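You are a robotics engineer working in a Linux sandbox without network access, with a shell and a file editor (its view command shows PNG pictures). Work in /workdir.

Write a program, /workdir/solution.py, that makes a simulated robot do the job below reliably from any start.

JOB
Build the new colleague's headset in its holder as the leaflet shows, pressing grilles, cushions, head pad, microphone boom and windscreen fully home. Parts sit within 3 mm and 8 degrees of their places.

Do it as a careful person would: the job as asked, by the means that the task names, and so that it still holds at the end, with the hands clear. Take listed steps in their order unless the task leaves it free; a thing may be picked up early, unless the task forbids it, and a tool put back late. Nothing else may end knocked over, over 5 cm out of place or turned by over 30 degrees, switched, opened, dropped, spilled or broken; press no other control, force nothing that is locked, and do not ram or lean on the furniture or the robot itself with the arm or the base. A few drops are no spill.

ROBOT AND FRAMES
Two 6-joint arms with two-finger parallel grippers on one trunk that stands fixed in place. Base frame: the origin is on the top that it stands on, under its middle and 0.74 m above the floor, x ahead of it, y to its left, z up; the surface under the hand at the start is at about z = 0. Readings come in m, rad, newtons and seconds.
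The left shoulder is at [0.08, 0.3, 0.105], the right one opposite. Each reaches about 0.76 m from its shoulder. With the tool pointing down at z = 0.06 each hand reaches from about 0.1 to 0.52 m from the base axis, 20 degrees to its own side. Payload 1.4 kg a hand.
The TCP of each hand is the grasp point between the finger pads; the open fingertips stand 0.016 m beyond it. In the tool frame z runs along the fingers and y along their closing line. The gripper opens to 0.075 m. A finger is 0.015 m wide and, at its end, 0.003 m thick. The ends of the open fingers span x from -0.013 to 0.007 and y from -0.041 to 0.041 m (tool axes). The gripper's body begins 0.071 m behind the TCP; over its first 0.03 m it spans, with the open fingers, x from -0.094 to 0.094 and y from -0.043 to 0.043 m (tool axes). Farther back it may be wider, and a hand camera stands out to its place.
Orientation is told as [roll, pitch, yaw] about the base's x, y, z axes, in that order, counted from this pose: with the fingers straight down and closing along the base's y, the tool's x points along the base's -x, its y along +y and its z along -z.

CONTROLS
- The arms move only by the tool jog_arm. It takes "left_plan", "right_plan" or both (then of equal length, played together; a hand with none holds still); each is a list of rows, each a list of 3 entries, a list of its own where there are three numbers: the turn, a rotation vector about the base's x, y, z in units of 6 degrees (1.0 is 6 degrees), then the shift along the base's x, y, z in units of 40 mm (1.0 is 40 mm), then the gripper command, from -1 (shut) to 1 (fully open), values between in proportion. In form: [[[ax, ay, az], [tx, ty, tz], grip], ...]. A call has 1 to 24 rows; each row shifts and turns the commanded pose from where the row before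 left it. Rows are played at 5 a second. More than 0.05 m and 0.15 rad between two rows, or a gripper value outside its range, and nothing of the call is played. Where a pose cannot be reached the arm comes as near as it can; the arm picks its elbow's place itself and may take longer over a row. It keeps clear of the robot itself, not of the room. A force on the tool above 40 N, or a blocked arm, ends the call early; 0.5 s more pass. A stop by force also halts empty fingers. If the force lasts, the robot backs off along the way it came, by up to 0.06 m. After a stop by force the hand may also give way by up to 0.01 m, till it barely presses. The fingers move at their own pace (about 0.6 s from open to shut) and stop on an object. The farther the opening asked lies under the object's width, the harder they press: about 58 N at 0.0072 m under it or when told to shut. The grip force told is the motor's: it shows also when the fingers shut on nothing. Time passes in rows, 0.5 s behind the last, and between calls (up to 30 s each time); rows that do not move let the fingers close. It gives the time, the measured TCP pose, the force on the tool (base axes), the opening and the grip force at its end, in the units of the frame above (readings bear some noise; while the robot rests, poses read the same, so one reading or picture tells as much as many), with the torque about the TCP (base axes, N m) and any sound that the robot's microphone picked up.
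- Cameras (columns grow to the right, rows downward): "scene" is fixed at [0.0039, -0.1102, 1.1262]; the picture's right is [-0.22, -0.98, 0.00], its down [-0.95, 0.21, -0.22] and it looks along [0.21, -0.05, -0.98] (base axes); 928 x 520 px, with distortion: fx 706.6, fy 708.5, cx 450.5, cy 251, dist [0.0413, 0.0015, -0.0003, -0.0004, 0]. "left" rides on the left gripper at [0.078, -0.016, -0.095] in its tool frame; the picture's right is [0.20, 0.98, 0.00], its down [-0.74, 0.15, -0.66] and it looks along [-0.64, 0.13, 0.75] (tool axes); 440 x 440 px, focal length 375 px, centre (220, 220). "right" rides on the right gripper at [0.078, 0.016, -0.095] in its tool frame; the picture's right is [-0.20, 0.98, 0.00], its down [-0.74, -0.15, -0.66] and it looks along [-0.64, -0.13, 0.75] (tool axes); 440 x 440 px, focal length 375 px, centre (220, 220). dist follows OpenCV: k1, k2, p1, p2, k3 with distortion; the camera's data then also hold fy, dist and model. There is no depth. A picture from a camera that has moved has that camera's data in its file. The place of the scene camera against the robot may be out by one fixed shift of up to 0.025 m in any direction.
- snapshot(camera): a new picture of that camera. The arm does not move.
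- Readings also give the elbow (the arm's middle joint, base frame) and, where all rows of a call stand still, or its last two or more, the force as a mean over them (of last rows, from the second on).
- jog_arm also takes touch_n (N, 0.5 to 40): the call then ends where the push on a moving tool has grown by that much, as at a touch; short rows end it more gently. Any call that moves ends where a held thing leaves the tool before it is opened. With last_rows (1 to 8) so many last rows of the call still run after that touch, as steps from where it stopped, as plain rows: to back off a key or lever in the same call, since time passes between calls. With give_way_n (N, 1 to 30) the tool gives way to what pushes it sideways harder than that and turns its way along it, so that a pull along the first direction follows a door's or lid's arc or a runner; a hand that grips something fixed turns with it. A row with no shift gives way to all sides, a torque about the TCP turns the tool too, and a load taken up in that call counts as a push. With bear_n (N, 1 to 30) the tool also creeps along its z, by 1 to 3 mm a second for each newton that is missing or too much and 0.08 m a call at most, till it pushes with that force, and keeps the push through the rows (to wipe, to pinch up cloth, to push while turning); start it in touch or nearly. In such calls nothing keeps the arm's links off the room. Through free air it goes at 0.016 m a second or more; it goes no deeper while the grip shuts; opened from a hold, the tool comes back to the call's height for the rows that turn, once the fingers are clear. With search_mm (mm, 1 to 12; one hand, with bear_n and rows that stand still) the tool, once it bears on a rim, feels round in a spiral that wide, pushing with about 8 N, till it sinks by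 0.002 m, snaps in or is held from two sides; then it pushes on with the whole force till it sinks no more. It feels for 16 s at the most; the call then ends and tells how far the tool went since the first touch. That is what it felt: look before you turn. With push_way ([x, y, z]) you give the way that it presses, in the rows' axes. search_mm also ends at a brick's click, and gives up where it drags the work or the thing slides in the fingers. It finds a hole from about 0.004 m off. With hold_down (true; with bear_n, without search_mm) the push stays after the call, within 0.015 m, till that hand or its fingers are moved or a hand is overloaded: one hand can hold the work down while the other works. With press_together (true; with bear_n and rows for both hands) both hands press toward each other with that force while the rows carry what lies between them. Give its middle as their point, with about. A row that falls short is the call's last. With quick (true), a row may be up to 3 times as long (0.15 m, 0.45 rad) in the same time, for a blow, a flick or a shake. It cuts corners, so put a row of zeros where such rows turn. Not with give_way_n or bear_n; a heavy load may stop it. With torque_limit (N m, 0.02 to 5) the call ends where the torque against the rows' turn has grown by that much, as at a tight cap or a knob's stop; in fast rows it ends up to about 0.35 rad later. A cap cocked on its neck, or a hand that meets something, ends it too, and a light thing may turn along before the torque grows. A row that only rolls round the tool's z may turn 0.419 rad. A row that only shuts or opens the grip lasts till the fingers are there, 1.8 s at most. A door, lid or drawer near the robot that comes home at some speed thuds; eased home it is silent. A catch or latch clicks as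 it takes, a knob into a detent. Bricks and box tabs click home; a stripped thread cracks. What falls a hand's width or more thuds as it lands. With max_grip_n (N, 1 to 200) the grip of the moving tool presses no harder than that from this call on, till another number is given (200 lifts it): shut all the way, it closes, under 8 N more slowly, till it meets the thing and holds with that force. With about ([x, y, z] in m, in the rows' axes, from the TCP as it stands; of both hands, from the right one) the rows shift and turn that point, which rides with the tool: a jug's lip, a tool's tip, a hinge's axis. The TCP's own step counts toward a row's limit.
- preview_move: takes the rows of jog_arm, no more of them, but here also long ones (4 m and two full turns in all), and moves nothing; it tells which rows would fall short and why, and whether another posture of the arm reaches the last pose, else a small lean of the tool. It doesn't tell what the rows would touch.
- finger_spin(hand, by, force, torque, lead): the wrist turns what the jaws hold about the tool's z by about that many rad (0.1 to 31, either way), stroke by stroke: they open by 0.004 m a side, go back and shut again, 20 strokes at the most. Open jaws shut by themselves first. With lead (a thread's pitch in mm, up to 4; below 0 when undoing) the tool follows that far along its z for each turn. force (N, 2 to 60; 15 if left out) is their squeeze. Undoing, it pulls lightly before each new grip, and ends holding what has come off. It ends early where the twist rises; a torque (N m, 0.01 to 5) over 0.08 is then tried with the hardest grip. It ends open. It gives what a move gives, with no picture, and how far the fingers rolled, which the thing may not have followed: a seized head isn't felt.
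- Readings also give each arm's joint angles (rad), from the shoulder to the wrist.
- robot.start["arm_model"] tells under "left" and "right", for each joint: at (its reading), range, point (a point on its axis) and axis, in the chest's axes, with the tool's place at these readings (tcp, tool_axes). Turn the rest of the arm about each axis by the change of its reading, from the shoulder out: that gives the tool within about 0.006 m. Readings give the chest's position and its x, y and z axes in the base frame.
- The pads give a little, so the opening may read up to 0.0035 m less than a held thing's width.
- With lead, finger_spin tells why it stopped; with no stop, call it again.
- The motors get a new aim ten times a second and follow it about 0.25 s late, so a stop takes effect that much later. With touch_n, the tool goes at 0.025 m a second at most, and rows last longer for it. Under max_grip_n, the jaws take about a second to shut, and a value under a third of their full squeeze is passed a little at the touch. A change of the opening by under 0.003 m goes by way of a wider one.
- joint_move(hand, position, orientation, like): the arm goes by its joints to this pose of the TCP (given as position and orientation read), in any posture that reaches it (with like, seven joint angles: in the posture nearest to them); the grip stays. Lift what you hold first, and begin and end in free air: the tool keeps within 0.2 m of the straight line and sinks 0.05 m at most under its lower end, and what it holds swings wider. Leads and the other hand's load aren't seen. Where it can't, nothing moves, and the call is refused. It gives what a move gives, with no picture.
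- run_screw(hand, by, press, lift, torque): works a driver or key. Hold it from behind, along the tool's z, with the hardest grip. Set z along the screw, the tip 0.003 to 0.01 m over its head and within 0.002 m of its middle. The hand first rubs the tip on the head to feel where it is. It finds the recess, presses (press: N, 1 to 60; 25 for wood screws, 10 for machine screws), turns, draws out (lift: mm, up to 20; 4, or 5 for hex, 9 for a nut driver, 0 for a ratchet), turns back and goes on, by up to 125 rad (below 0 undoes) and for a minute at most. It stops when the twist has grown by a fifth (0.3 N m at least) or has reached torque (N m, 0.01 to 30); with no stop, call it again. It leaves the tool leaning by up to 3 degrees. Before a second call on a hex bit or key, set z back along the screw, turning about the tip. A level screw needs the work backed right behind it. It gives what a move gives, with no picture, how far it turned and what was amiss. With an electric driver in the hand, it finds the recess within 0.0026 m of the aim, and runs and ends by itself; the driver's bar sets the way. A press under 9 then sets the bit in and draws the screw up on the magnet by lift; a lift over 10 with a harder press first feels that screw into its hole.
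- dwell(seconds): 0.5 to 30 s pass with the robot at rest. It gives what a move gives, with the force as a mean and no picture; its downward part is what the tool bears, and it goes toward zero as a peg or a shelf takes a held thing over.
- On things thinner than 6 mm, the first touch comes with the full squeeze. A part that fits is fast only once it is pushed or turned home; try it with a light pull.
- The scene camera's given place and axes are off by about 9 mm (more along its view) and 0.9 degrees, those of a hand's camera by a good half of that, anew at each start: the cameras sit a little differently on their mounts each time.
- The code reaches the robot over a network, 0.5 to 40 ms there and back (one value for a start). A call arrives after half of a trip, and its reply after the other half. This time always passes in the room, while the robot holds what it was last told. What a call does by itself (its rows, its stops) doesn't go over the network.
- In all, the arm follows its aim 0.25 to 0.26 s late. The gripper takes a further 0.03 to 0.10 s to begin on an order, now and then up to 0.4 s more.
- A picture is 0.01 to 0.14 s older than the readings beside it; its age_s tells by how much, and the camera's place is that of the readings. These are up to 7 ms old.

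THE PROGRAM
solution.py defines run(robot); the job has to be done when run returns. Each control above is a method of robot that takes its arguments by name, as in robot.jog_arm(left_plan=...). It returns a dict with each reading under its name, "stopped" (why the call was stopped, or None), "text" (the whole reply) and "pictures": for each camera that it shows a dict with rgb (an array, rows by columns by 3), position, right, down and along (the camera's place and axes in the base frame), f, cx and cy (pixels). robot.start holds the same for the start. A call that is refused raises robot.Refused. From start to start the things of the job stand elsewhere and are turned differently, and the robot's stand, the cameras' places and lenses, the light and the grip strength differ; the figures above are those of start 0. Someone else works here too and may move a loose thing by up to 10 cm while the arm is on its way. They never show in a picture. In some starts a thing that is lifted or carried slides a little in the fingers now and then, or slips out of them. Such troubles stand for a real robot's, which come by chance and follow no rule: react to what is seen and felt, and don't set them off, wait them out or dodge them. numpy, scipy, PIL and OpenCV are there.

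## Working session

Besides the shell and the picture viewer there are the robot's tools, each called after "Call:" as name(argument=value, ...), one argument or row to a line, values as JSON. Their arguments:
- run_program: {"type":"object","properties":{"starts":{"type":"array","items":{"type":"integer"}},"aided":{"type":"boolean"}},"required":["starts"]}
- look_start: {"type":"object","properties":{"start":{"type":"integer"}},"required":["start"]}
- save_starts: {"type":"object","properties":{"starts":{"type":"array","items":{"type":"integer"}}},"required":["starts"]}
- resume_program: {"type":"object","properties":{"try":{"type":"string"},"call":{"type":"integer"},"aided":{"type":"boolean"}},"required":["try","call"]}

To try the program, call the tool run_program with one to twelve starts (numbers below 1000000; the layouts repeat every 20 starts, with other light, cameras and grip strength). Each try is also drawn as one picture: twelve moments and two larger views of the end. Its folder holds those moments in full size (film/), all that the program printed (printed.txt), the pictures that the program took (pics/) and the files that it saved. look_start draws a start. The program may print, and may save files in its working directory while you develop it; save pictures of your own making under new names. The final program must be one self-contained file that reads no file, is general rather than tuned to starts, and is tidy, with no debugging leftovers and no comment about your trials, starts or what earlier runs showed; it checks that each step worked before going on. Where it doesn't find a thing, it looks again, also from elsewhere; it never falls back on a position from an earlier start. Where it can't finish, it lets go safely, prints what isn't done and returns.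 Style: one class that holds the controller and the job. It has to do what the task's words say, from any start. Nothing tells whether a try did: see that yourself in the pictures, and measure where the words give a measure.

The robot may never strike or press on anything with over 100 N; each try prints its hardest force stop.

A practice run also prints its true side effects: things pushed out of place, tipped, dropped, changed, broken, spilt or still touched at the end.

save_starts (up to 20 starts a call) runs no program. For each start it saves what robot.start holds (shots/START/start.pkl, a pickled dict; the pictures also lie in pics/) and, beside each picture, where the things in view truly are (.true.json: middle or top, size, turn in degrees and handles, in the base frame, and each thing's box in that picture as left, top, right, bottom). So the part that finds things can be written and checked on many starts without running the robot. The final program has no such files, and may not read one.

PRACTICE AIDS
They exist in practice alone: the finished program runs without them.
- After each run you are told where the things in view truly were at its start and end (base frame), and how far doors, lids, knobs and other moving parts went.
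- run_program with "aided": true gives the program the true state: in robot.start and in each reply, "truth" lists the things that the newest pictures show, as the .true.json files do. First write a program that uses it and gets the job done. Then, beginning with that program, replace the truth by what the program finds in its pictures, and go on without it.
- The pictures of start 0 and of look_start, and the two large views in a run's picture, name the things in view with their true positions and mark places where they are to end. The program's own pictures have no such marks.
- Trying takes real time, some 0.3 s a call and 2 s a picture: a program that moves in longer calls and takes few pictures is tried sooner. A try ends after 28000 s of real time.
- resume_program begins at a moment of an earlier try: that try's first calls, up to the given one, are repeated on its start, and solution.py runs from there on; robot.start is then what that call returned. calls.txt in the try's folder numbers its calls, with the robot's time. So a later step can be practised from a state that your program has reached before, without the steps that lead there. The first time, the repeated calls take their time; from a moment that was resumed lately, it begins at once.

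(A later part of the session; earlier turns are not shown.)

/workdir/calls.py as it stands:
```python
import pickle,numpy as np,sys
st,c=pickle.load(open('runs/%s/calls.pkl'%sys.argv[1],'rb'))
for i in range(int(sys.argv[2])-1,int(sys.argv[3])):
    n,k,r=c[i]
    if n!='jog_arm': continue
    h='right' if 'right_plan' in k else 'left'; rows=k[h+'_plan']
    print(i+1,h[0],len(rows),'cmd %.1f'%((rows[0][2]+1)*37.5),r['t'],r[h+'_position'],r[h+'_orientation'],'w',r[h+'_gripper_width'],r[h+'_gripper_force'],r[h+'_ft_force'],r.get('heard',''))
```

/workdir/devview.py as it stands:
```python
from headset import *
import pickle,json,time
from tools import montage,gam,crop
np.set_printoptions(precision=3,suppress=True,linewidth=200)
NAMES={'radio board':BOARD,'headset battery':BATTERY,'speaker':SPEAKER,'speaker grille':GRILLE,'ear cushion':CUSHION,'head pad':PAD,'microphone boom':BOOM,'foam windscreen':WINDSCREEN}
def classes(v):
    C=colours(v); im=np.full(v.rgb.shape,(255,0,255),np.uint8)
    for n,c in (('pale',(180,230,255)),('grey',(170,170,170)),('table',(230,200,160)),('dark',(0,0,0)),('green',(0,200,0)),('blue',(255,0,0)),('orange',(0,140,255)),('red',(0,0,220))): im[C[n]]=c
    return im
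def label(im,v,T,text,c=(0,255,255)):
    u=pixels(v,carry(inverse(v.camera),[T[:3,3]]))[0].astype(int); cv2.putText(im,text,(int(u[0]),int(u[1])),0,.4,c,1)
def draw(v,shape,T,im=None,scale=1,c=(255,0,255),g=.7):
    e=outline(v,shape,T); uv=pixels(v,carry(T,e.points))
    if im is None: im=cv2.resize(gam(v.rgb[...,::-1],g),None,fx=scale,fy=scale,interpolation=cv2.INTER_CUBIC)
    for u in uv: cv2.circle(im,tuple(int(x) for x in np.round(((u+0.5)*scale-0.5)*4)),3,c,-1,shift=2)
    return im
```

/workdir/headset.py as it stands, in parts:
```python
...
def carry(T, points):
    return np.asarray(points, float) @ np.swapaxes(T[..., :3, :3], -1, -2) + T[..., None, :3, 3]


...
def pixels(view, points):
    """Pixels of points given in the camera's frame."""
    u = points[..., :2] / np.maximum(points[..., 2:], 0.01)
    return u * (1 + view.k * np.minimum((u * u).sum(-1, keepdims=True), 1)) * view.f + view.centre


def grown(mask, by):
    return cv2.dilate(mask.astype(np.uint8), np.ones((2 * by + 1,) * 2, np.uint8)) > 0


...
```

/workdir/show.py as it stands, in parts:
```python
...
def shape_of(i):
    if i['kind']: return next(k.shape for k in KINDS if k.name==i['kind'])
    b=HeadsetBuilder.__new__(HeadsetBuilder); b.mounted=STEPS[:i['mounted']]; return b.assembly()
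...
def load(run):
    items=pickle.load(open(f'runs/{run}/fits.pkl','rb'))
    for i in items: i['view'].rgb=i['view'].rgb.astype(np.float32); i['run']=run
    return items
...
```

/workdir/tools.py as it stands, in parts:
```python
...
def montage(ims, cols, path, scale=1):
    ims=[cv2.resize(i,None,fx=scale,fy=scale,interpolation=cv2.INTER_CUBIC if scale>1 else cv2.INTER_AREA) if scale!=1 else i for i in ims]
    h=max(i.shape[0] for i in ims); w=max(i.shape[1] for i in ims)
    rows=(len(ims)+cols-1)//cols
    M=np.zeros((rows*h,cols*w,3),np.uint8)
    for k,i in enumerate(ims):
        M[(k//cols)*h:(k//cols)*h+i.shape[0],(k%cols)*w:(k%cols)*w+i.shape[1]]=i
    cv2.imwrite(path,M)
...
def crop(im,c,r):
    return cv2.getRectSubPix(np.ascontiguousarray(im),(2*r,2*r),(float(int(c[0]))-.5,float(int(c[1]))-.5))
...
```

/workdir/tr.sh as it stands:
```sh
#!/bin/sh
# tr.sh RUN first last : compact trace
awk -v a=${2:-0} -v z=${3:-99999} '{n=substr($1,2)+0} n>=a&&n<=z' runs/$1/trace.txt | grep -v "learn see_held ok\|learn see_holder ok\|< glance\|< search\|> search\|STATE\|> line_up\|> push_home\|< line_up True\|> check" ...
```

View /workdir/v/a.png

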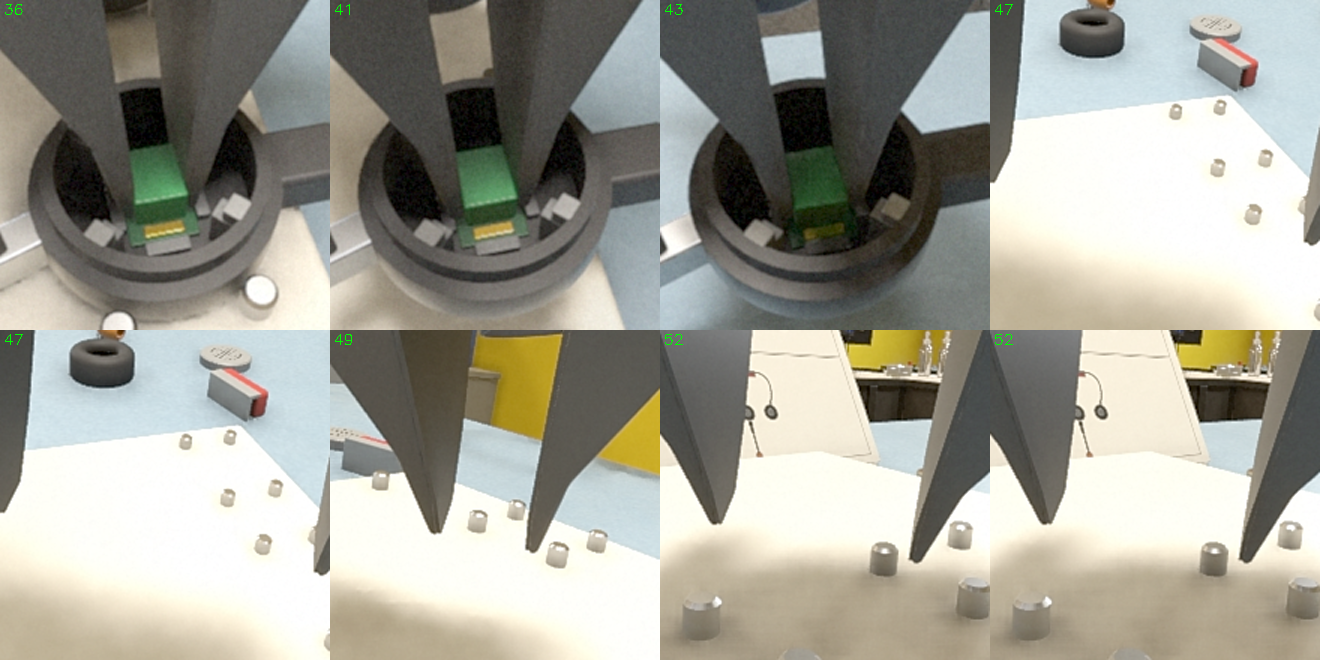

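```bash
cd /workdir && python3 calls.py 031_start7 19 41 | cut -c1-130; python3 gr.py runs/031_start7 runs/031_start3 runs/031_start12 | grep "runs\|boar\|batt"; cat > zoom.py <<'E'
"""python3 zoom.py RUN call:name ...: large crop with the part's and the fingers' outlines."""
from show import *
if os.path.exists('v/a.png'): os.remove('v/a.png')
ims=[]
for a in sys.argv[1:]:
    if 'start' in a: items=load(a); continue
    c,_,n=a.partition(':'); i=[i for i in items if i['call']>=int(c) and i['name'].endswith(n)][0]; v=i['view']; sh=shape_of(i)
    u=pixels(v,carry(i['pose'],[(0,0,.005)]))[0]; r=48; k=440/(2*r)
    im=draw(v,sh,i['pose'],scale=k,g=.5); im[...,1][cv2.resize(np.uint8(v.hidden&~grown(~v.hidden,0)&grown(~v.hidden,1)),None,fx=k,fy=k,interpolation=0)>0]+=40
    im=crop(im,np.clip(u,r,440-r)*k,220)[::-1,::-1].copy(); cv2.putText(im,'%d %.2f'%(i['call'],i['support']),(2,12),0,.45,(0,255,0),1); ims.append(im)
montage(ims,min(3,len(ims)),'v/a.png')
E
python3 zoom.py 031_start7 20:part 28:held 36:held
```

```text
19 r 3 cmd 34.0 45.1 [0.1151, -0.1786, 0.0222] [-0.007, -0.007, 0.159] w 0.0336 0.1 [0.7, -0.3, 1.1] 
21 r 2 cmd 34.0 46.1 [0.1158, -0.1787, 0.0188] [-0.007, -0.007, 0.157] w 0.0336 0.1 [0.3, 0.7, 0.5] 
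22 r 5 cmd 34.0 47.6 [0.1153, -0.179, 0.0184] [-0.007, -0.011, 0.152] w 0.0336 0.1 [-0.7, 0.0, -0.2] 
23 r 5 cmd 34.0 49.1 [0.1156, -0.1789, 0.0188] [-0.005, -0.014, 0.156] w 0.0336 0.1 [0.0, -0.1, -0.2] 
24 r 5 cmd 34.0 50.6 [0.1152, -0.1771, 0.0204] [0.01, -0.018, 0.157] w 0.0336 0.0 [-0.4, 0.0, 0.2] 
25 r 5 cmd 34.0 52.2 [0.117, -0.1794, 0.0197] [0.002, -0.018, 0.154] w 0.0336 0.0 [0.4, -0.8, 0.4] 
26 r 3 cmd 0.0 54.3 [0.1168, -0.1793, 0.0193] [-0.002, -0.019, 0.159] w 0.0113 25.8 [-0.8, 0.3, 0.1] 
27 r 5 cmd 0.0 55.8 [0.1172, -0.1797, 0.0606] [0.002, -0.023, 0.157] w 0.0113 26.3 [0.4, -0.4, -1.0] 
29 r 19 cmd 0.0 60.2 [0.304, -0.1188, 0.0749] [0.009, -0.019, -0.799] w 0.0113 26.5 [-1.0, 0.5, 0.7] 
31 r 3 cmd 0.0 61.4 [0.3049, -0.1211, 0.0578] [0.004, 0.039, -0.803] w 0.0113 26.9 [0.1, 0.4, 0.1] 
33 r 5 cmd 0.0 63.0 [0.3045, -0.1198, 0.0575] [0.002, 0.047, -0.812] w 0.0113 26.3 [-0.2, 0.3, -0.5] 
35 r 4 cmd 0.0 64.4 [0.3049, -0.1192, 0.0527] [0.004, 0.04, -0.796] w 0.0113 26.2 [-0.2, -0.5, 1.8] 
37 r 3 cmd 0.0 65.6 [0.3045, -0.1189, 0.0531] [0.004, 0.04, -0.796] w 0.0113 26.2 [-0.6, 0.3, 0.9] 
38 r 3 cmd 16.0 66.9 [0.3046, -0.1189, 0.0532] [0.003, 0.042, -0.796] w 0.0125 0.1 [-0.3, -0.3, 0.5] 
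39 r 3 cmd 12.4 68.0 [0.3044, -0.1186, 0.0533] [0.003, 0.042, -0.796] w 0.0125 0.1 [-0.8, -0.2, -1.3] 
40 r 5 cmd 12.4 69.5 [0.3047, -0.1195, 0.0927] [-0.004, 0.044, -0.798] w 0.0125 0.2 [-1.2, -1.3, -1.4] 
runs/031_start7
28 r boar plan z 6.0 est [-1.  -1.4  5.8] sink -0.4 w 11.3 held [-1.   0.2  5.7]
runs/031_start3
23 r boar plan z 6.0 est [-1.9 -0.   5.3] sink -0.0 w 11.2 held [-2.8  0.   4.8]
66 r batt plan z 6.0 est [ 1.9 -0.3  6. ] sink -0.2 w 12.2 held [1.7 0.1 6.1]
runs/031_start12
31 r boar plan z 6.0 est [3.7 1.4 5.8] sink -0.3 w 11.3 held [ 2.9 -0.2  6.2]
205 r batt plan z 6.0 est [-2.2 -0.9  6. ] sink -1.4 w 12.2 held [-2.9  0.   5.5]
```

View /workdir/v/a.png

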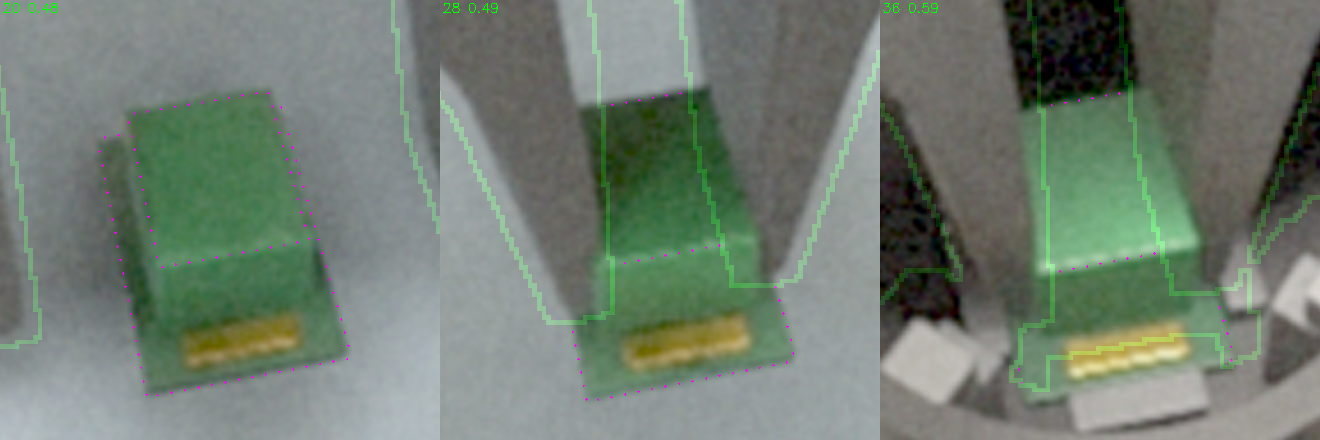

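```bash
cd /workdir && ./tr.sh 031_start10 60 330 | cut -c1-135 | awk '!/learn see_part ok/' | head -60; echo; ./tr.sh 031_start25 20 400 | cut -c1-135 | head -40
```

```text
[60] work True [ 0.4 0.9 0.2 -1.4 -1.7 0.7] w 11.1
[60] < push_home True
[64] < check True
[64] < mount True
[64] < carry_out None
[64] > carry_out battery
glance [64] [66] [69] [72] [74] [77] [79] [81] [83] [85] [89] [91] [94] [96] [98] [100] [104] [107] [109] [113] [115] [117] [123] [128]
[143] > pick right battery
[153] < pick True
[153] > mount right battery
[155] work True [-1.6 -1.7 19.1 -1.6 12.4 3.4] w 12.2
[157] learn see_held WIDE 0.25 sup 0.55 n 28 surp 0 [ 0. -0.7 0.2 -44. 2.4 5.7]
[157] work True [ -1. -0.3 4. -42.1 11. -6.3] w 12.0
[159] work True [ -0.1 0.1 3.8 -17.5 12.9 4.4] w 12.0
[161] work True [ -1.8 -0.4 4.2 -25.7 15.3 20.5] w 12.0
[163] work True [ 0.8 -0.1 3.8 -8.2 21.9 -3.9] w 12.0
[165] work True [ -1.6 -1.7 4.5 -17.9 17.3 3.6] w 12.0
[167] work True [ -0.9 -0.2 3.8 -12.5 13.3 1.7] w 12.0
[169] work True [ -2.5 -0.6 4.2 -12.6 13.6 0.2] w 12.0
[171] press 0 F [0. 0. 4.6]
[172] work True [-0.2 0.3 1.6 8.4 0.9 3.8] w 12.0
[173] press 2 F [-2.1 -2. 10.3]
[174] work True [ 0.1 0.4 1.3 4.9 2. -3.8] w 12.0
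[175] press 4 F [-0.4 -1.8 11.4]
[176] work True [ 0.2 0.4 1.3 3.2 1.4 -2.2] w 12.0
[176] < push_home True
[180] < check True
[180] < mount True
[180] < carry_out None
[180] > carry_out speaker
[180] > pick left speaker
[191] < pick True
[191] > mount left speaker
[193] work True [-0. 1. 19.5 3.9 8.3 -3.2] w 34.4
[195] work True [-1.9 0.1 3.7 4.3 2.4 -8.1] w 34.4
[197] work True [ -1.2 -0.6 7.2 -4.9 -10.9 -3.6] w 34.4
[199] work True [ -0.2 1. 5.8 7.1 -14.5 -6.6] w 34.4
[201] work True [ -0.3 0.3 5.3 7. -11.4 4.3] w 34.4
[202] press 0 F [-0.6 0.7 3.5]
[203] work True [-0.7 -0.7 2.3 -7.1 6.8 -8.6] w 34.4
[204] press 2 F [0.9 0.2 4.7]
[205] work True [-0.7 -0.6 2.1 -9.4 6.4 -7.6] w 34.4
[206] press 4 F [0. 0.4 7.2]
[207] work True [ -0.7 -0.6 1.8 -13.6 10.5 -6.5] w 34.4
[207] < push_home False
[210] work True [ 0.3 1.1 12.6 0.9 9.7 1. ] w 34.4
[212] work True [-0.3 -0.6 4.9 -1.4 1.3 -0. ] w 34.4
[214] work True [-2.2 0.1 5.4 1.7 2.6 -9.7] w 34.4
[216] work True [ 0. -1.4 5.5 -3.9 -5.2 5.9] w 34.4
[218] work True [-0.5 1.1 2.7 9.6 -2.8 2.2] w 34.4
[220] work True [ 0.4 0.1 5. 1.9 -8.7 2.6] w 34.4
[221] press 0 F [ 1.5 -0.2 2.1]
[222] work True [-0.2 0.4 0.2 1.5 -3.7 -5.8] w 34.4
[222] < push_home True
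[226] < check True
[226] < mount True
[226] < carry_out None
[226] > carry_out speaker
[226] > pick right speaker
[240] < pick False

[20] press 3 F [ 2.3 -0.3 4.4]
[21] press 3 F [ 3.3 -1. 1.6]
[22] press 3 F [ 5.1 -0.1 2.3]
[23] press 3 F [ 3. -0.2 1.9]
[24] press 3 F [ 3.9 -0.7 2.2]
[25] press 3 F [ 2.7 -0.7 0.9]
[26] press 3 F [ 3. -0.3 1.4]
[27] press 3 F [ 3.5 -0.4 1.8]
[28] press 3 F [ 2.5 -0.3 0.9]
[30] < drag None
glance [30]
[32] > drag radio board
[36] learn see_part ok sup 0.62 n 85 surp 0 [ 0.2 -0.3 1.6 0.2 0.7 3.6]
[38] press 3 F [-1.7 0.2 3.2]
[39] press 3 F [-0.4 -0.2 4.6]
[40] press 3 F [3.3 1.8 1.8]
[41] press 3 F [3.6 1.7 2.4]
[42] press 3 F [2.5 1.1 0.9]
[43] press 3 F [3.1 0.4 1.4]
[44] press 3 F [2.2 1.5 1.9]
[45] press 3 F [2.6 1.3 1.2]
[46] press 3 F [1.8 1.3 1.3]
[48] < drag None
glance [48]
[50] > drag radio board
[54] learn see_part ok sup 0.60 n 94 surp 0 [ 0.4 0.4 -1.4 7.5 5.2 -3.6]
[56] press 3 F [-3.7 -0.3 3.3]
[57] press 3 F [1.6 0.6 2.3]
[58] press 3 F [ 3.6 -0.7 1. ]
[59] press 3 F [ 3. -0.1 3.2]
[60] press 3 F [2.9 0.3 1.2]
[61] press 3 F [ 2.5 -0.6 0.4]
[62] press 3 F [2.7 0. 1. ]
[63] press 3 F [ 2.2 -1. 1.1]
[64] press 3 F [ 3.6 -0.2 1. ]
[65] press 3 F [ 2. -0.7 0.9]
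[67] < drag None
glance [67]
[69] > drag radio board
[72] learn see_part ok sup 0.57 n 88 surp 0 [ 0.2 0.1 -0.4 8.2 5. -4.2]
```

```bash
cd /workdir && ./tr.sh 031_start16 0 400 | cut -c1-135 | head -24; echo; ./tr.sh 031_start29 30 400 | cut -c1-135 | head -50; ls runs/031_start15/pics
```

```text
[3] > calibrate right
[5] learn see_fingers WIDE 0.43 sup 0.82 n 219 surp 2 [-0.7 5. 3.1 -0.1 0.6 9.3]
[5] learn see_holder NO sup 0.14 n 1095 surp 2 [ 0.6 6.7 -3. -32.1 -4.8 -2.1]
[5] learn see_holder WIDE 0.08 sup 0.75 n 1044 surp 2 [-11.2 15. 12.7 10. -28.5 -12.6]
[7] learn see_fingers ok sup 0.58 n 203 surp 0 [ 0.1 -0.1 -0.1 -1. -2. 1.3]
[10] learn see_fingers WIDE 0.70 sup 0.70 n 226 surp 0 [ 0. 0. 0.1 0.8 0.4 -0. ]
[12] learn see_fingers ok sup 0.63 n 219 surp 0 [-0. 0. 0. 0.7 0. 0.2]
[12] < calibrate True
[12] > carry_out radio board
glance [12] [14]
[14] > calibrate left
[19] learn see_fingers WIDE 0.25 sup 0.77 n 218 surp 4 [ 3.1 3.5 9.1 1.1 2.6 -0.4]
[19] learn see_holder WIDE 0.19 sup 0.68 n 745 surp 1 [-11.7 3. 2.3 -11.5 -11.1 5.3]
[21] learn see_fingers ok sup 0.56 n 191 surp 1 [-0.3 0. 0.1 -0. 4.3 -2.3]
[24] learn see_fingers WIDE 0.71 sup 0.71 n 231 surp 0 [ 0. -0. 0. 0.3 0.5 -0.3]
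[26] learn see_fingers ok sup 0.77 n 219 surp 0 [ 0. -0. 0.1 1. 0.4 -0.3]
[26] < calibrate True
glance [29] [31] [33] [35] [38] [41] [43] [47] [50] [52] [55] [58] [62] [65] [67] [70] [72] [76]
[80] > pick right radio board
[83] < pick False
glance [83] [85] [87] [90] [92] [95] [98] [101] [104] [108] [111] [113] [117] [119] [122] [126] [128] [131] [133] [137]
[142] > look_afresh 
[144] < look_afresh None
glance [144] [146] [149] [152] [155] [158] [161] [165] [169] [172] [175] [177] [179] [181] [184] [187] [190] [193] [196] [199] [202] [2

[30] work True [-0.6 -0.3 4.1 21.9 0.1 -9.3] w 11.2
[32] work True [-0.9 0.1 4.6 16.9 -2.2 2.4] w 11.2
[34] work True [-0.1 -0.8 4.5 14.1 -3.2 9.5] w 11.2
[36] work True [ 0.7 0.8 3.5 19.6 -7. 4.1] w 11.2
[38] work True [-0.4 0.2 5.4 17.9 -7.2 3.6] w 11.2
[39] press 0 F [-1. -0.1 2.5]
[40] work True [ 1.1 1.4 2.1 2.8 -16.3 -2.3] w 11.2
[41] press 0 F [-1.1 0.9 3.8]
[42] work True [ 1.3 1.3 2.1 3. -14.7 6. ] w 11.2
[43] press 2 F [-0.3 1.6 6.2]
[44] work True [ 1.3 1.4 1.9 5.3 -9. 6.5] w 11.2
[45] press 4 F [-0.7 1.8 7.9]
[46] work True [ 1.3 1.4 1.8 7. -9.7 -0.5] w 11.2
[46] < push_home False
[49] work True [ 1.2 1.9 15.9 5.4 -3.5 -1.3] w 11.2
[51] work True [ 0.3 0.4 6.9 0.5 -1.8 8. ] w 11.2
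[53] work True [ 0.1 -0.9 3.7 -3.5 -0.7 4.1] w 11.2
[55] work True [-0.7 -1.2 4.1 -3.1 3.5 4.8] w 11.2
[57] work True [-0.7 0.2 5.9 5.5 -1.2 3. ] w 11.2
[58] press 0 F [0.8 1.1 3.7]
[59] work True [-0.3 -0.3 0.6 -5.8 -1. 1.1] w 11.2
[59] < push_home True
[63] < check True
[63] < mount True
[63] < carry_out None
[63] > carry_out battery
glance [63]
[63] > calibrate right
[67] learn see_fingers WIDE 0.34 sup 0.80 n 216 surp 2 [-0.3 5.1 1.8 3.4 0.2 -2.6]
[67] learn see_holder WIDE 0.27 sup 0.68 n 795 surp 3 [-8. -3. -6.7 16.6 9.1 7.8]
[69] learn see_fingers WIDE 0.68 sup 0.68 n 203 surp 0 [ 0.1 0. 0.1 0.4 -0.2 -0.7]
[69] learn see_holder WIDE 0.29 sup 0.61 n 833 surp 3 [ 2.4 4.1 -0.2 -9.9 -1. 9.6]
[72] learn see_fingers WIDE 0.80 sup 0.80 n 230 surp 0 [-0. -0. -0. 0.3 -0.5 -0.6]
[74] learn see_fingers ok sup 0.81 n 218 surp 0 [-0. -0. 0. 0.6 -0.1 -0.1]
[74] < calibrate True
glance [76] [79] [81] [85] [88] [91] [93] [96] [99] [102] [105] [108] [110] [113] [116] [119] [122] [125] [128] [130] [135] [140] [144]
[202] > drag battery
[204] < drag None
glance [204]
[207] > drag battery
[210] learn see_part ok sup 0.52 n 70 surp 1 [ 0.3 0.5 -2.4 -0. 0.9 2.9]
[212] press 0 F [-0.2 2.4 6.5]
[213] press 0 F [-0.4 0.1 1.3]
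[214] press 0 F [-0.7 -0.6 -0.1]
[216] < drag None
glance [216] [218]
[222] > drag battery
[225] learn see_part ok sup 0.47 n 67 surp 0 [-0.1 0.2 -1. 0.9 -0.3 -0.7]
[227] press 0 F [0.2 1.9 1.4]
[228] press 0 F [-0.3 1.9 1.8]
000_left.json
000_left.png
000_right.json
000_right.png
000_scene.json
000_scene.png
004_scene.json
004_scene.png
```

```bash
cd /workdir && ./tr.sh 031_start10 226 290 | cut -c1-175 | head -34; echo; ./tr.sh 031_start12 205 400 | grep -v "work True\|see_part ok\|press" | cut -c1-150 | head -60; rm -f v/a.png; python3 - <<'E'
import cv2,glob,numpy as np
a=cv2.imread('runs/031_start15/pics/004_scene.png'); b=cv2.imread(sorted(glob.glob('runs/031_start16/pics/*scene.png'))[1])
cv2.imwrite('v/a.png',np.vstack([a,b]))
E
```

```text
[226] < check True
[226] < mount True
[226] < carry_out None
[226] > carry_out speaker
[226] > pick right speaker
[232] learn see_part ok sup 0.53 n 173 surp 1 [ 0.5 -0. 1. 2.2 -3. 0.8]
[234] learn see_part ok sup 0.50 n 184 surp 1 [ 0.2 0.4 0.7 1.1 -0.7 0.1]
[240] < pick False
[240] > pick right speaker
[244] learn see_part ok sup 0.54 n 174 surp 0 [ 0.4 -0.2 0.1 1.2 0.8 -2.5]
[246] learn see_part ok sup 0.49 n 184 surp 1 [ 0.6 0.1 0.6 1.5 -4.3 4.8]
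[252] < pick False
[252] > pick right speaker
[256] learn see_part ok sup 0.56 n 175 surp 0 [ 0. 0.4 0.7 1.1 -2.6 1.7]
[258] learn see_part ok sup 0.50 n 184 surp 1 [ 0.6 -0.1 0.4 0.9 -0.6 0.2]
[264] < pick False
[264] > pick right speaker
[268] learn see_part ok sup 0.56 n 174 surp 0 [-0. 0. 0.4 1.3 -1.9 0.7]
[270] learn see_part ok sup 0.52 n 184 surp 1 [ 0.6 0.4 0.6 0.4 -1.4 1.7]
[276] < pick False
[276] > pick right speaker
[280] learn see_part ok sup 0.54 n 175 surp 0 [ 0.4 -0. 0.1 0.9 -4.6 4.3]
[282] learn see_part ok sup 0.50 n 184 surp 1 [ 0.4 0.3 0.7 1.2 -2.9 2.9]
[288] < pick False
[288] > pick right speaker

[205] < pick True
[205] > mount right battery
[211] learn see_held NO sup 0.00 n 0 surp 0 [0. 0. 0. 0. 0. 0.]
[211] work False [ 0.7 -0.1 -0.4 0.7 0.2 0.5] w 12.2
[211] < push_home True
[215] < check True
[215] < mount True
[215] < carry_out None
[215] > carry_out speaker
[215] > pick right speaker
[221] learn see_part WIDE 0.50 sup 0.58 n 185 surp 1 [ 0.3 0.9 1.4 29.2 -5.8 -2.1]
[229] < pick True
[229] > mount right speaker
[237] < push_home True
[241] < check True
[241] < mount True
[241] < carry_out None
[241] > carry_out speaker
[241] > pick right speaker
[247] learn see_part WIDE 0.31 sup 0.38 n 184 surp 1 [ 0.8 0.7 1.8 28.1 -14.5 -15.7]
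[253] < pick False
[253] > pick right speaker
[259] learn see_part WIDE 0.32 sup 0.38 n 185 surp 2 [-0.8 2.8 0.7 34.1 15.4 5. ]
[267] learn see_held WIDE 0.36 sup 0.59 n 160 surp 4 [ -0.5 2. -6.2 -23.6 -12.3 -6.2]
[267] < pick True
[267] > mount right speaker
[292] < push_home True
[296] < check True
[296] < mount True
[296] < carry_out None
[296] > carry_out grille
[296] > pick right grille
[310] < pick True
[310] > mount right grille
[326] HEARD snap
[326] < push_home True
[327] HEARD pop
[330] < check True
[330] < mount True
[330] < carry_out None
[330] > carry_out grille
[330] > poke grille
[334] HEARD snap
[337] < poke None
glance [337]
[341] > pick right grille
[355] < pick True
[355] > mount right grille
[359] learn see_holder WIDE 0.51 sup 0.58 n 192 surp 1 [-0.6 -0.1 -0. 0.7 7.1 -9.4]
[372] HEARD pop
[373] < push_home False
[375] < mount False
[375] > put_down right
[375] > put_down right
```

View /workdir/v/a.png

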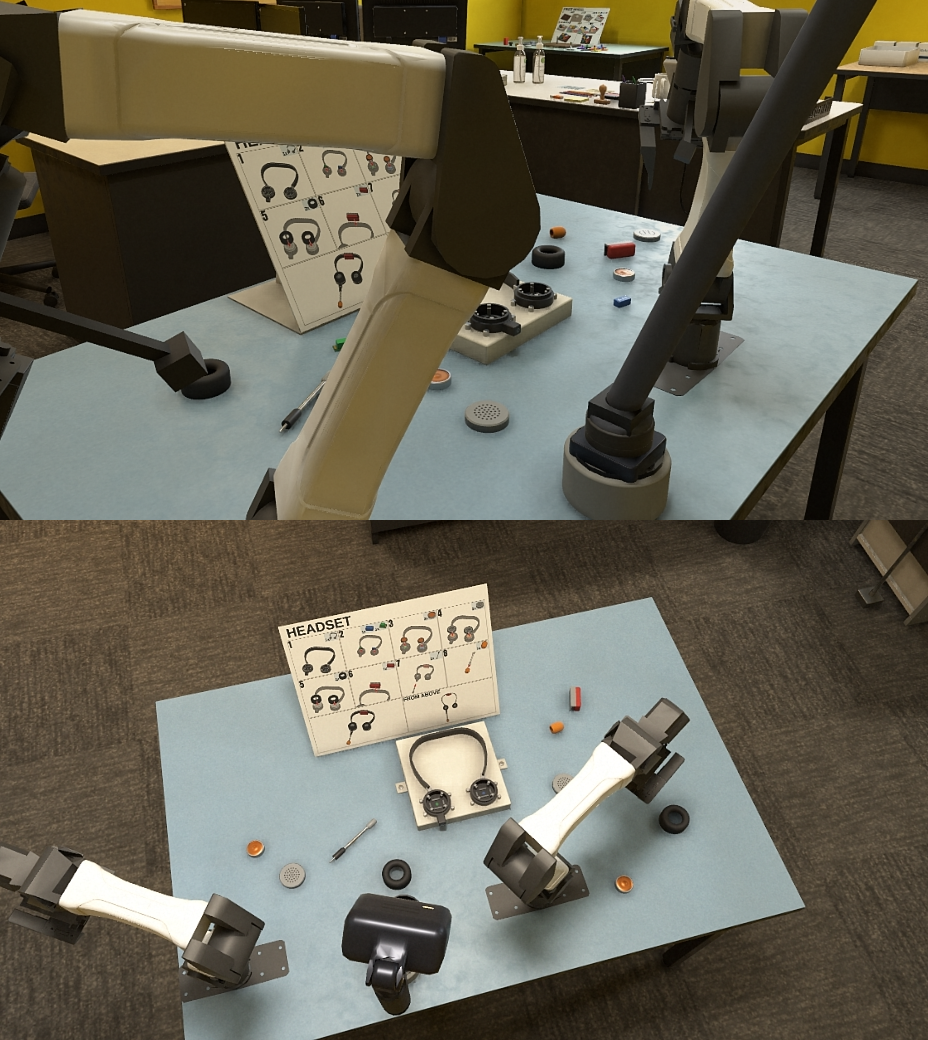

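```bash
cd /workdir && python3 calls.py 031_start10 231 241 | cut -c1-130; grep -n "PLAY CUT" runs/031_start10/trace.txt | cut -c1-200 | head -8; ./tr.sh 031_start10 440 535 | grep -v "see_part ok" | cut -c1-120| head -24; python3 - <<'E'
import pickle,glob,numpy as np
o=[]
for n in range(20):
    p=pickle.load(open(f'shots/{n}/start.pkl','rb'))['pictures']['scene']; o.append('%d:%s'%(n,np.round(p['position'],2).tolist()))
for n in (25,29):
    p=pickle.load(open(f'runs/031_start{n}/calls.pkl','rb'))[0]['pictures']['scene']; o.append('%d:%s'%(n,np.round(p['position'],2).tolist()))
print(' '.join(o))
E
```

```text
231 r 3 cmd 58.0 435.8 [0.1564, -0.267, 0.044] [-0.049, 0.073, -0.552] w 0.0577 0.0 [0.5, -0.4, -1.0] 
233 r 3 cmd 58.0 437.0 [0.156, -0.2673, 0.0296] [-0.059, 0.082, -0.558] w 0.0575 0.2 [0.1, -1.1, 8.6] 
235 r 2 cmd 58.0 438.1 [0.1561, -0.2672, 0.0293] [-0.058, 0.087, -0.569] w 0.0574 0.1 [-1.3, -1.6, 11.6] 
236 r 5 cmd 58.0 439.6 [0.1562, -0.2672, 0.0301] [-0.072, 0.087, -0.555] w 0.0574 0.0 [-0.9, -3.8, 10.1] 
237 r 5 cmd 58.0 441.1 [0.1562, -0.2673, 0.03] [-0.068, 0.091, -0.553] w 0.0574 0.0 [-0.8, -1.3, 10.8] 
238 r 5 cmd 58.0 442.7 [0.156, -0.2669, 0.0298] [-0.063, 0.094, -0.567] w 0.0573 0.1 [-2.2, -3.1, 12.4] 
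239 r 5 cmd 58.0 444.2 [0.1562, -0.2671, 0.0296] [-0.061, 0.091, -0.557] w 0.0574 0.2 [-1.0, -1.8, 12.6] 
240 r 5 cmd 58.0 445.8 [0.1577, -0.2683, 0.0693] [-0.068, 0.082, -0.564] w 0.0577 0.1 [-0.4, 0.2, -0.7] 
241 r 3 cmd 58.0 447.0 [0.1566, -0.2683, 0.0636] [-0.054, 0.074, -0.555] w 0.0577 0.1 [1.2, -0.3, 0.2] 
339:[333]   PLAY CUT stopped in row 5 (right hand): the force on the tool passed its limit at 46 N (the readings are from after the stop); the commanded pose is now the measured one []
340:[334]   PLAY CUT stopped in row 5 (right hand): the force on the tool passed its limit at 46 N (the readings are from after the stop); the commanded pose is now the measured one []
345:[344]   PLAY CUT stopped in row 5 (right hand): the force on the tool passed its limit at 46 N (the readings are from after the stop); the commanded pose is now the measured one []
346:[345]   PLAY CUT stopped in row 5 (right hand): the force on the tool passed its limit at 43 N (the readings are from after the stop); the commanded pose is now the measured one []
349:[351]   PLAY CUT None [('right hand out of reach, approached as far as the arm can', "row 2 (row 2: the arm would meet the robot's body; short by 0.004 m and 0.0 rad)")]
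352:[355]   PLAY CUT None [('right hand out of reach, approached as far as the arm can', "row 2 (row 2: the arm would meet the robot's body; short by 0.008 m and 0.0 rad)")]
357:[367]   PLAY CUT stopped in row 5 (right hand): the force on the tool passed its limit at 41 N (the readings are from after the stop); the commanded pose is now the measured one []
362:[376]   PLAY CUT stopped in row 5 (right hand): the force on the tool passed its limit at 49 N (the readings are from after the stop); the commanded pose is now the measured one []
[440] < pick False
[440] > pick right speaker
[448] PLAY CUT stopped in row 5 (right hand): the force on the tool passed its limit at 46 N (the readings are from afte
[449] PLAY CUT stopped in row 5 (right hand): the force on the tool passed its limit at 42 N (the readings are from afte
[450] PLAY CUT stopped in row 5 (right hand): the force on the tool passed its limit at 42 N (the readings are from afte
[454] learn see_held WIDE 0.18 sup 0.34 n 172 surp 2 [ -0.9 -3.2 -1.5 -72.6 19.9 14.1]
[454] < pick True
[454] > mount right speaker
[456] learn see_held WIDE 0.33 sup 0.45 n 176 surp 4 [ -0.8 -1. -6.1 134.9 -13.6 -14.4]
[456] work True [ 3.2 4.2 23. 127.5 30.4 -6.5] w 33.7
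[458] learn see_held WIDE 0.42 sup 0.54 n 175 surp 1 [ -0.2 1.1 -3.4 -26.1 -7.5 -8.9]
[458] work True [ 0.4 2.4 8.3 -29.3 -4.5 1.5] w 33.7
[460] work True [ -0.3 1.9 3.9 -32.9 33.3 -17.9] w 33.7
[462] work True [ 0.5 2.1 4.1 -32.1 35.2 -27.6] w 33.7
[464] learn see_holder WIDE 0.50 sup 0.57 n 376 surp 3 [ 2.1 -0.3 0. -0.7 3.3 -4. ]
[464] work True [ 2.7 4.3 2.4 9.1 -20.4 -26.4] w 33.7
[466] work True [ 4.6 4.9 2.1 25.4 -34.4 -24.8] w 33.7
[468] learn see_holder WIDE 0.08 sup 0.53 n 356 surp 12 [-4.4 1.4 1.4 -0.9 -4.4 1.6]
[468] work True [ 2.5 5.3 2.6 12.2 -9.1 -33.1] w 33.7
[470] learn see_holder WIDE 0.19 sup 0.57 n 362 surp 8 [ 3.8 -0.8 -0.5 -0.7 3.7 -2.8]
[470] work True [ 2.7 5.2 2. 28.5 -25.5 -28.1] w 33.7
[471] < line_up False
[474] work True [ 3.1 -0.5 13.6 -2.4 -1. -10. ] w 33.7
[476] work True [-1.7 0.1 5.3 5.5 4.4 0.1] w 33.7
0:[0.0, -0.11, 1.13] 1:[-0.12, 0.05, 1.11] 2:[0.0, -0.24, 1.09] 3:[0.32, -1.03, 0.44] 4:[-0.12, 0.21, 1.37] 5:[0.03, 0.16, 1.08] 6:[0.05, -0.3, 1.1] 7:[0.61, -0.77, 0.81] 8:[0.38, -1.06, 0.35] 9:[0.15, 0.66, 1.43] 10:[-0.17, -0.16, 1.03] 11:[-0.16, 0.07, 1.41] 12:[-0.04, -0.42, 1.13] 13:[-0.29, 0.19, 0.74] 14:[0.24, -0.99, 0.34] 15:[-0.29, 0.53, 0.48] 16:[-0.3, -0.03, 1.37] 17:[-0.38, 0.19, 0.7] 18:[0.03, 0.03, 1.12] 19:[-0.06, -0.17, 1.16] 25:[0.4, 1.03, 0.43] 29:[0.64, 1.34, 0.89]
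```

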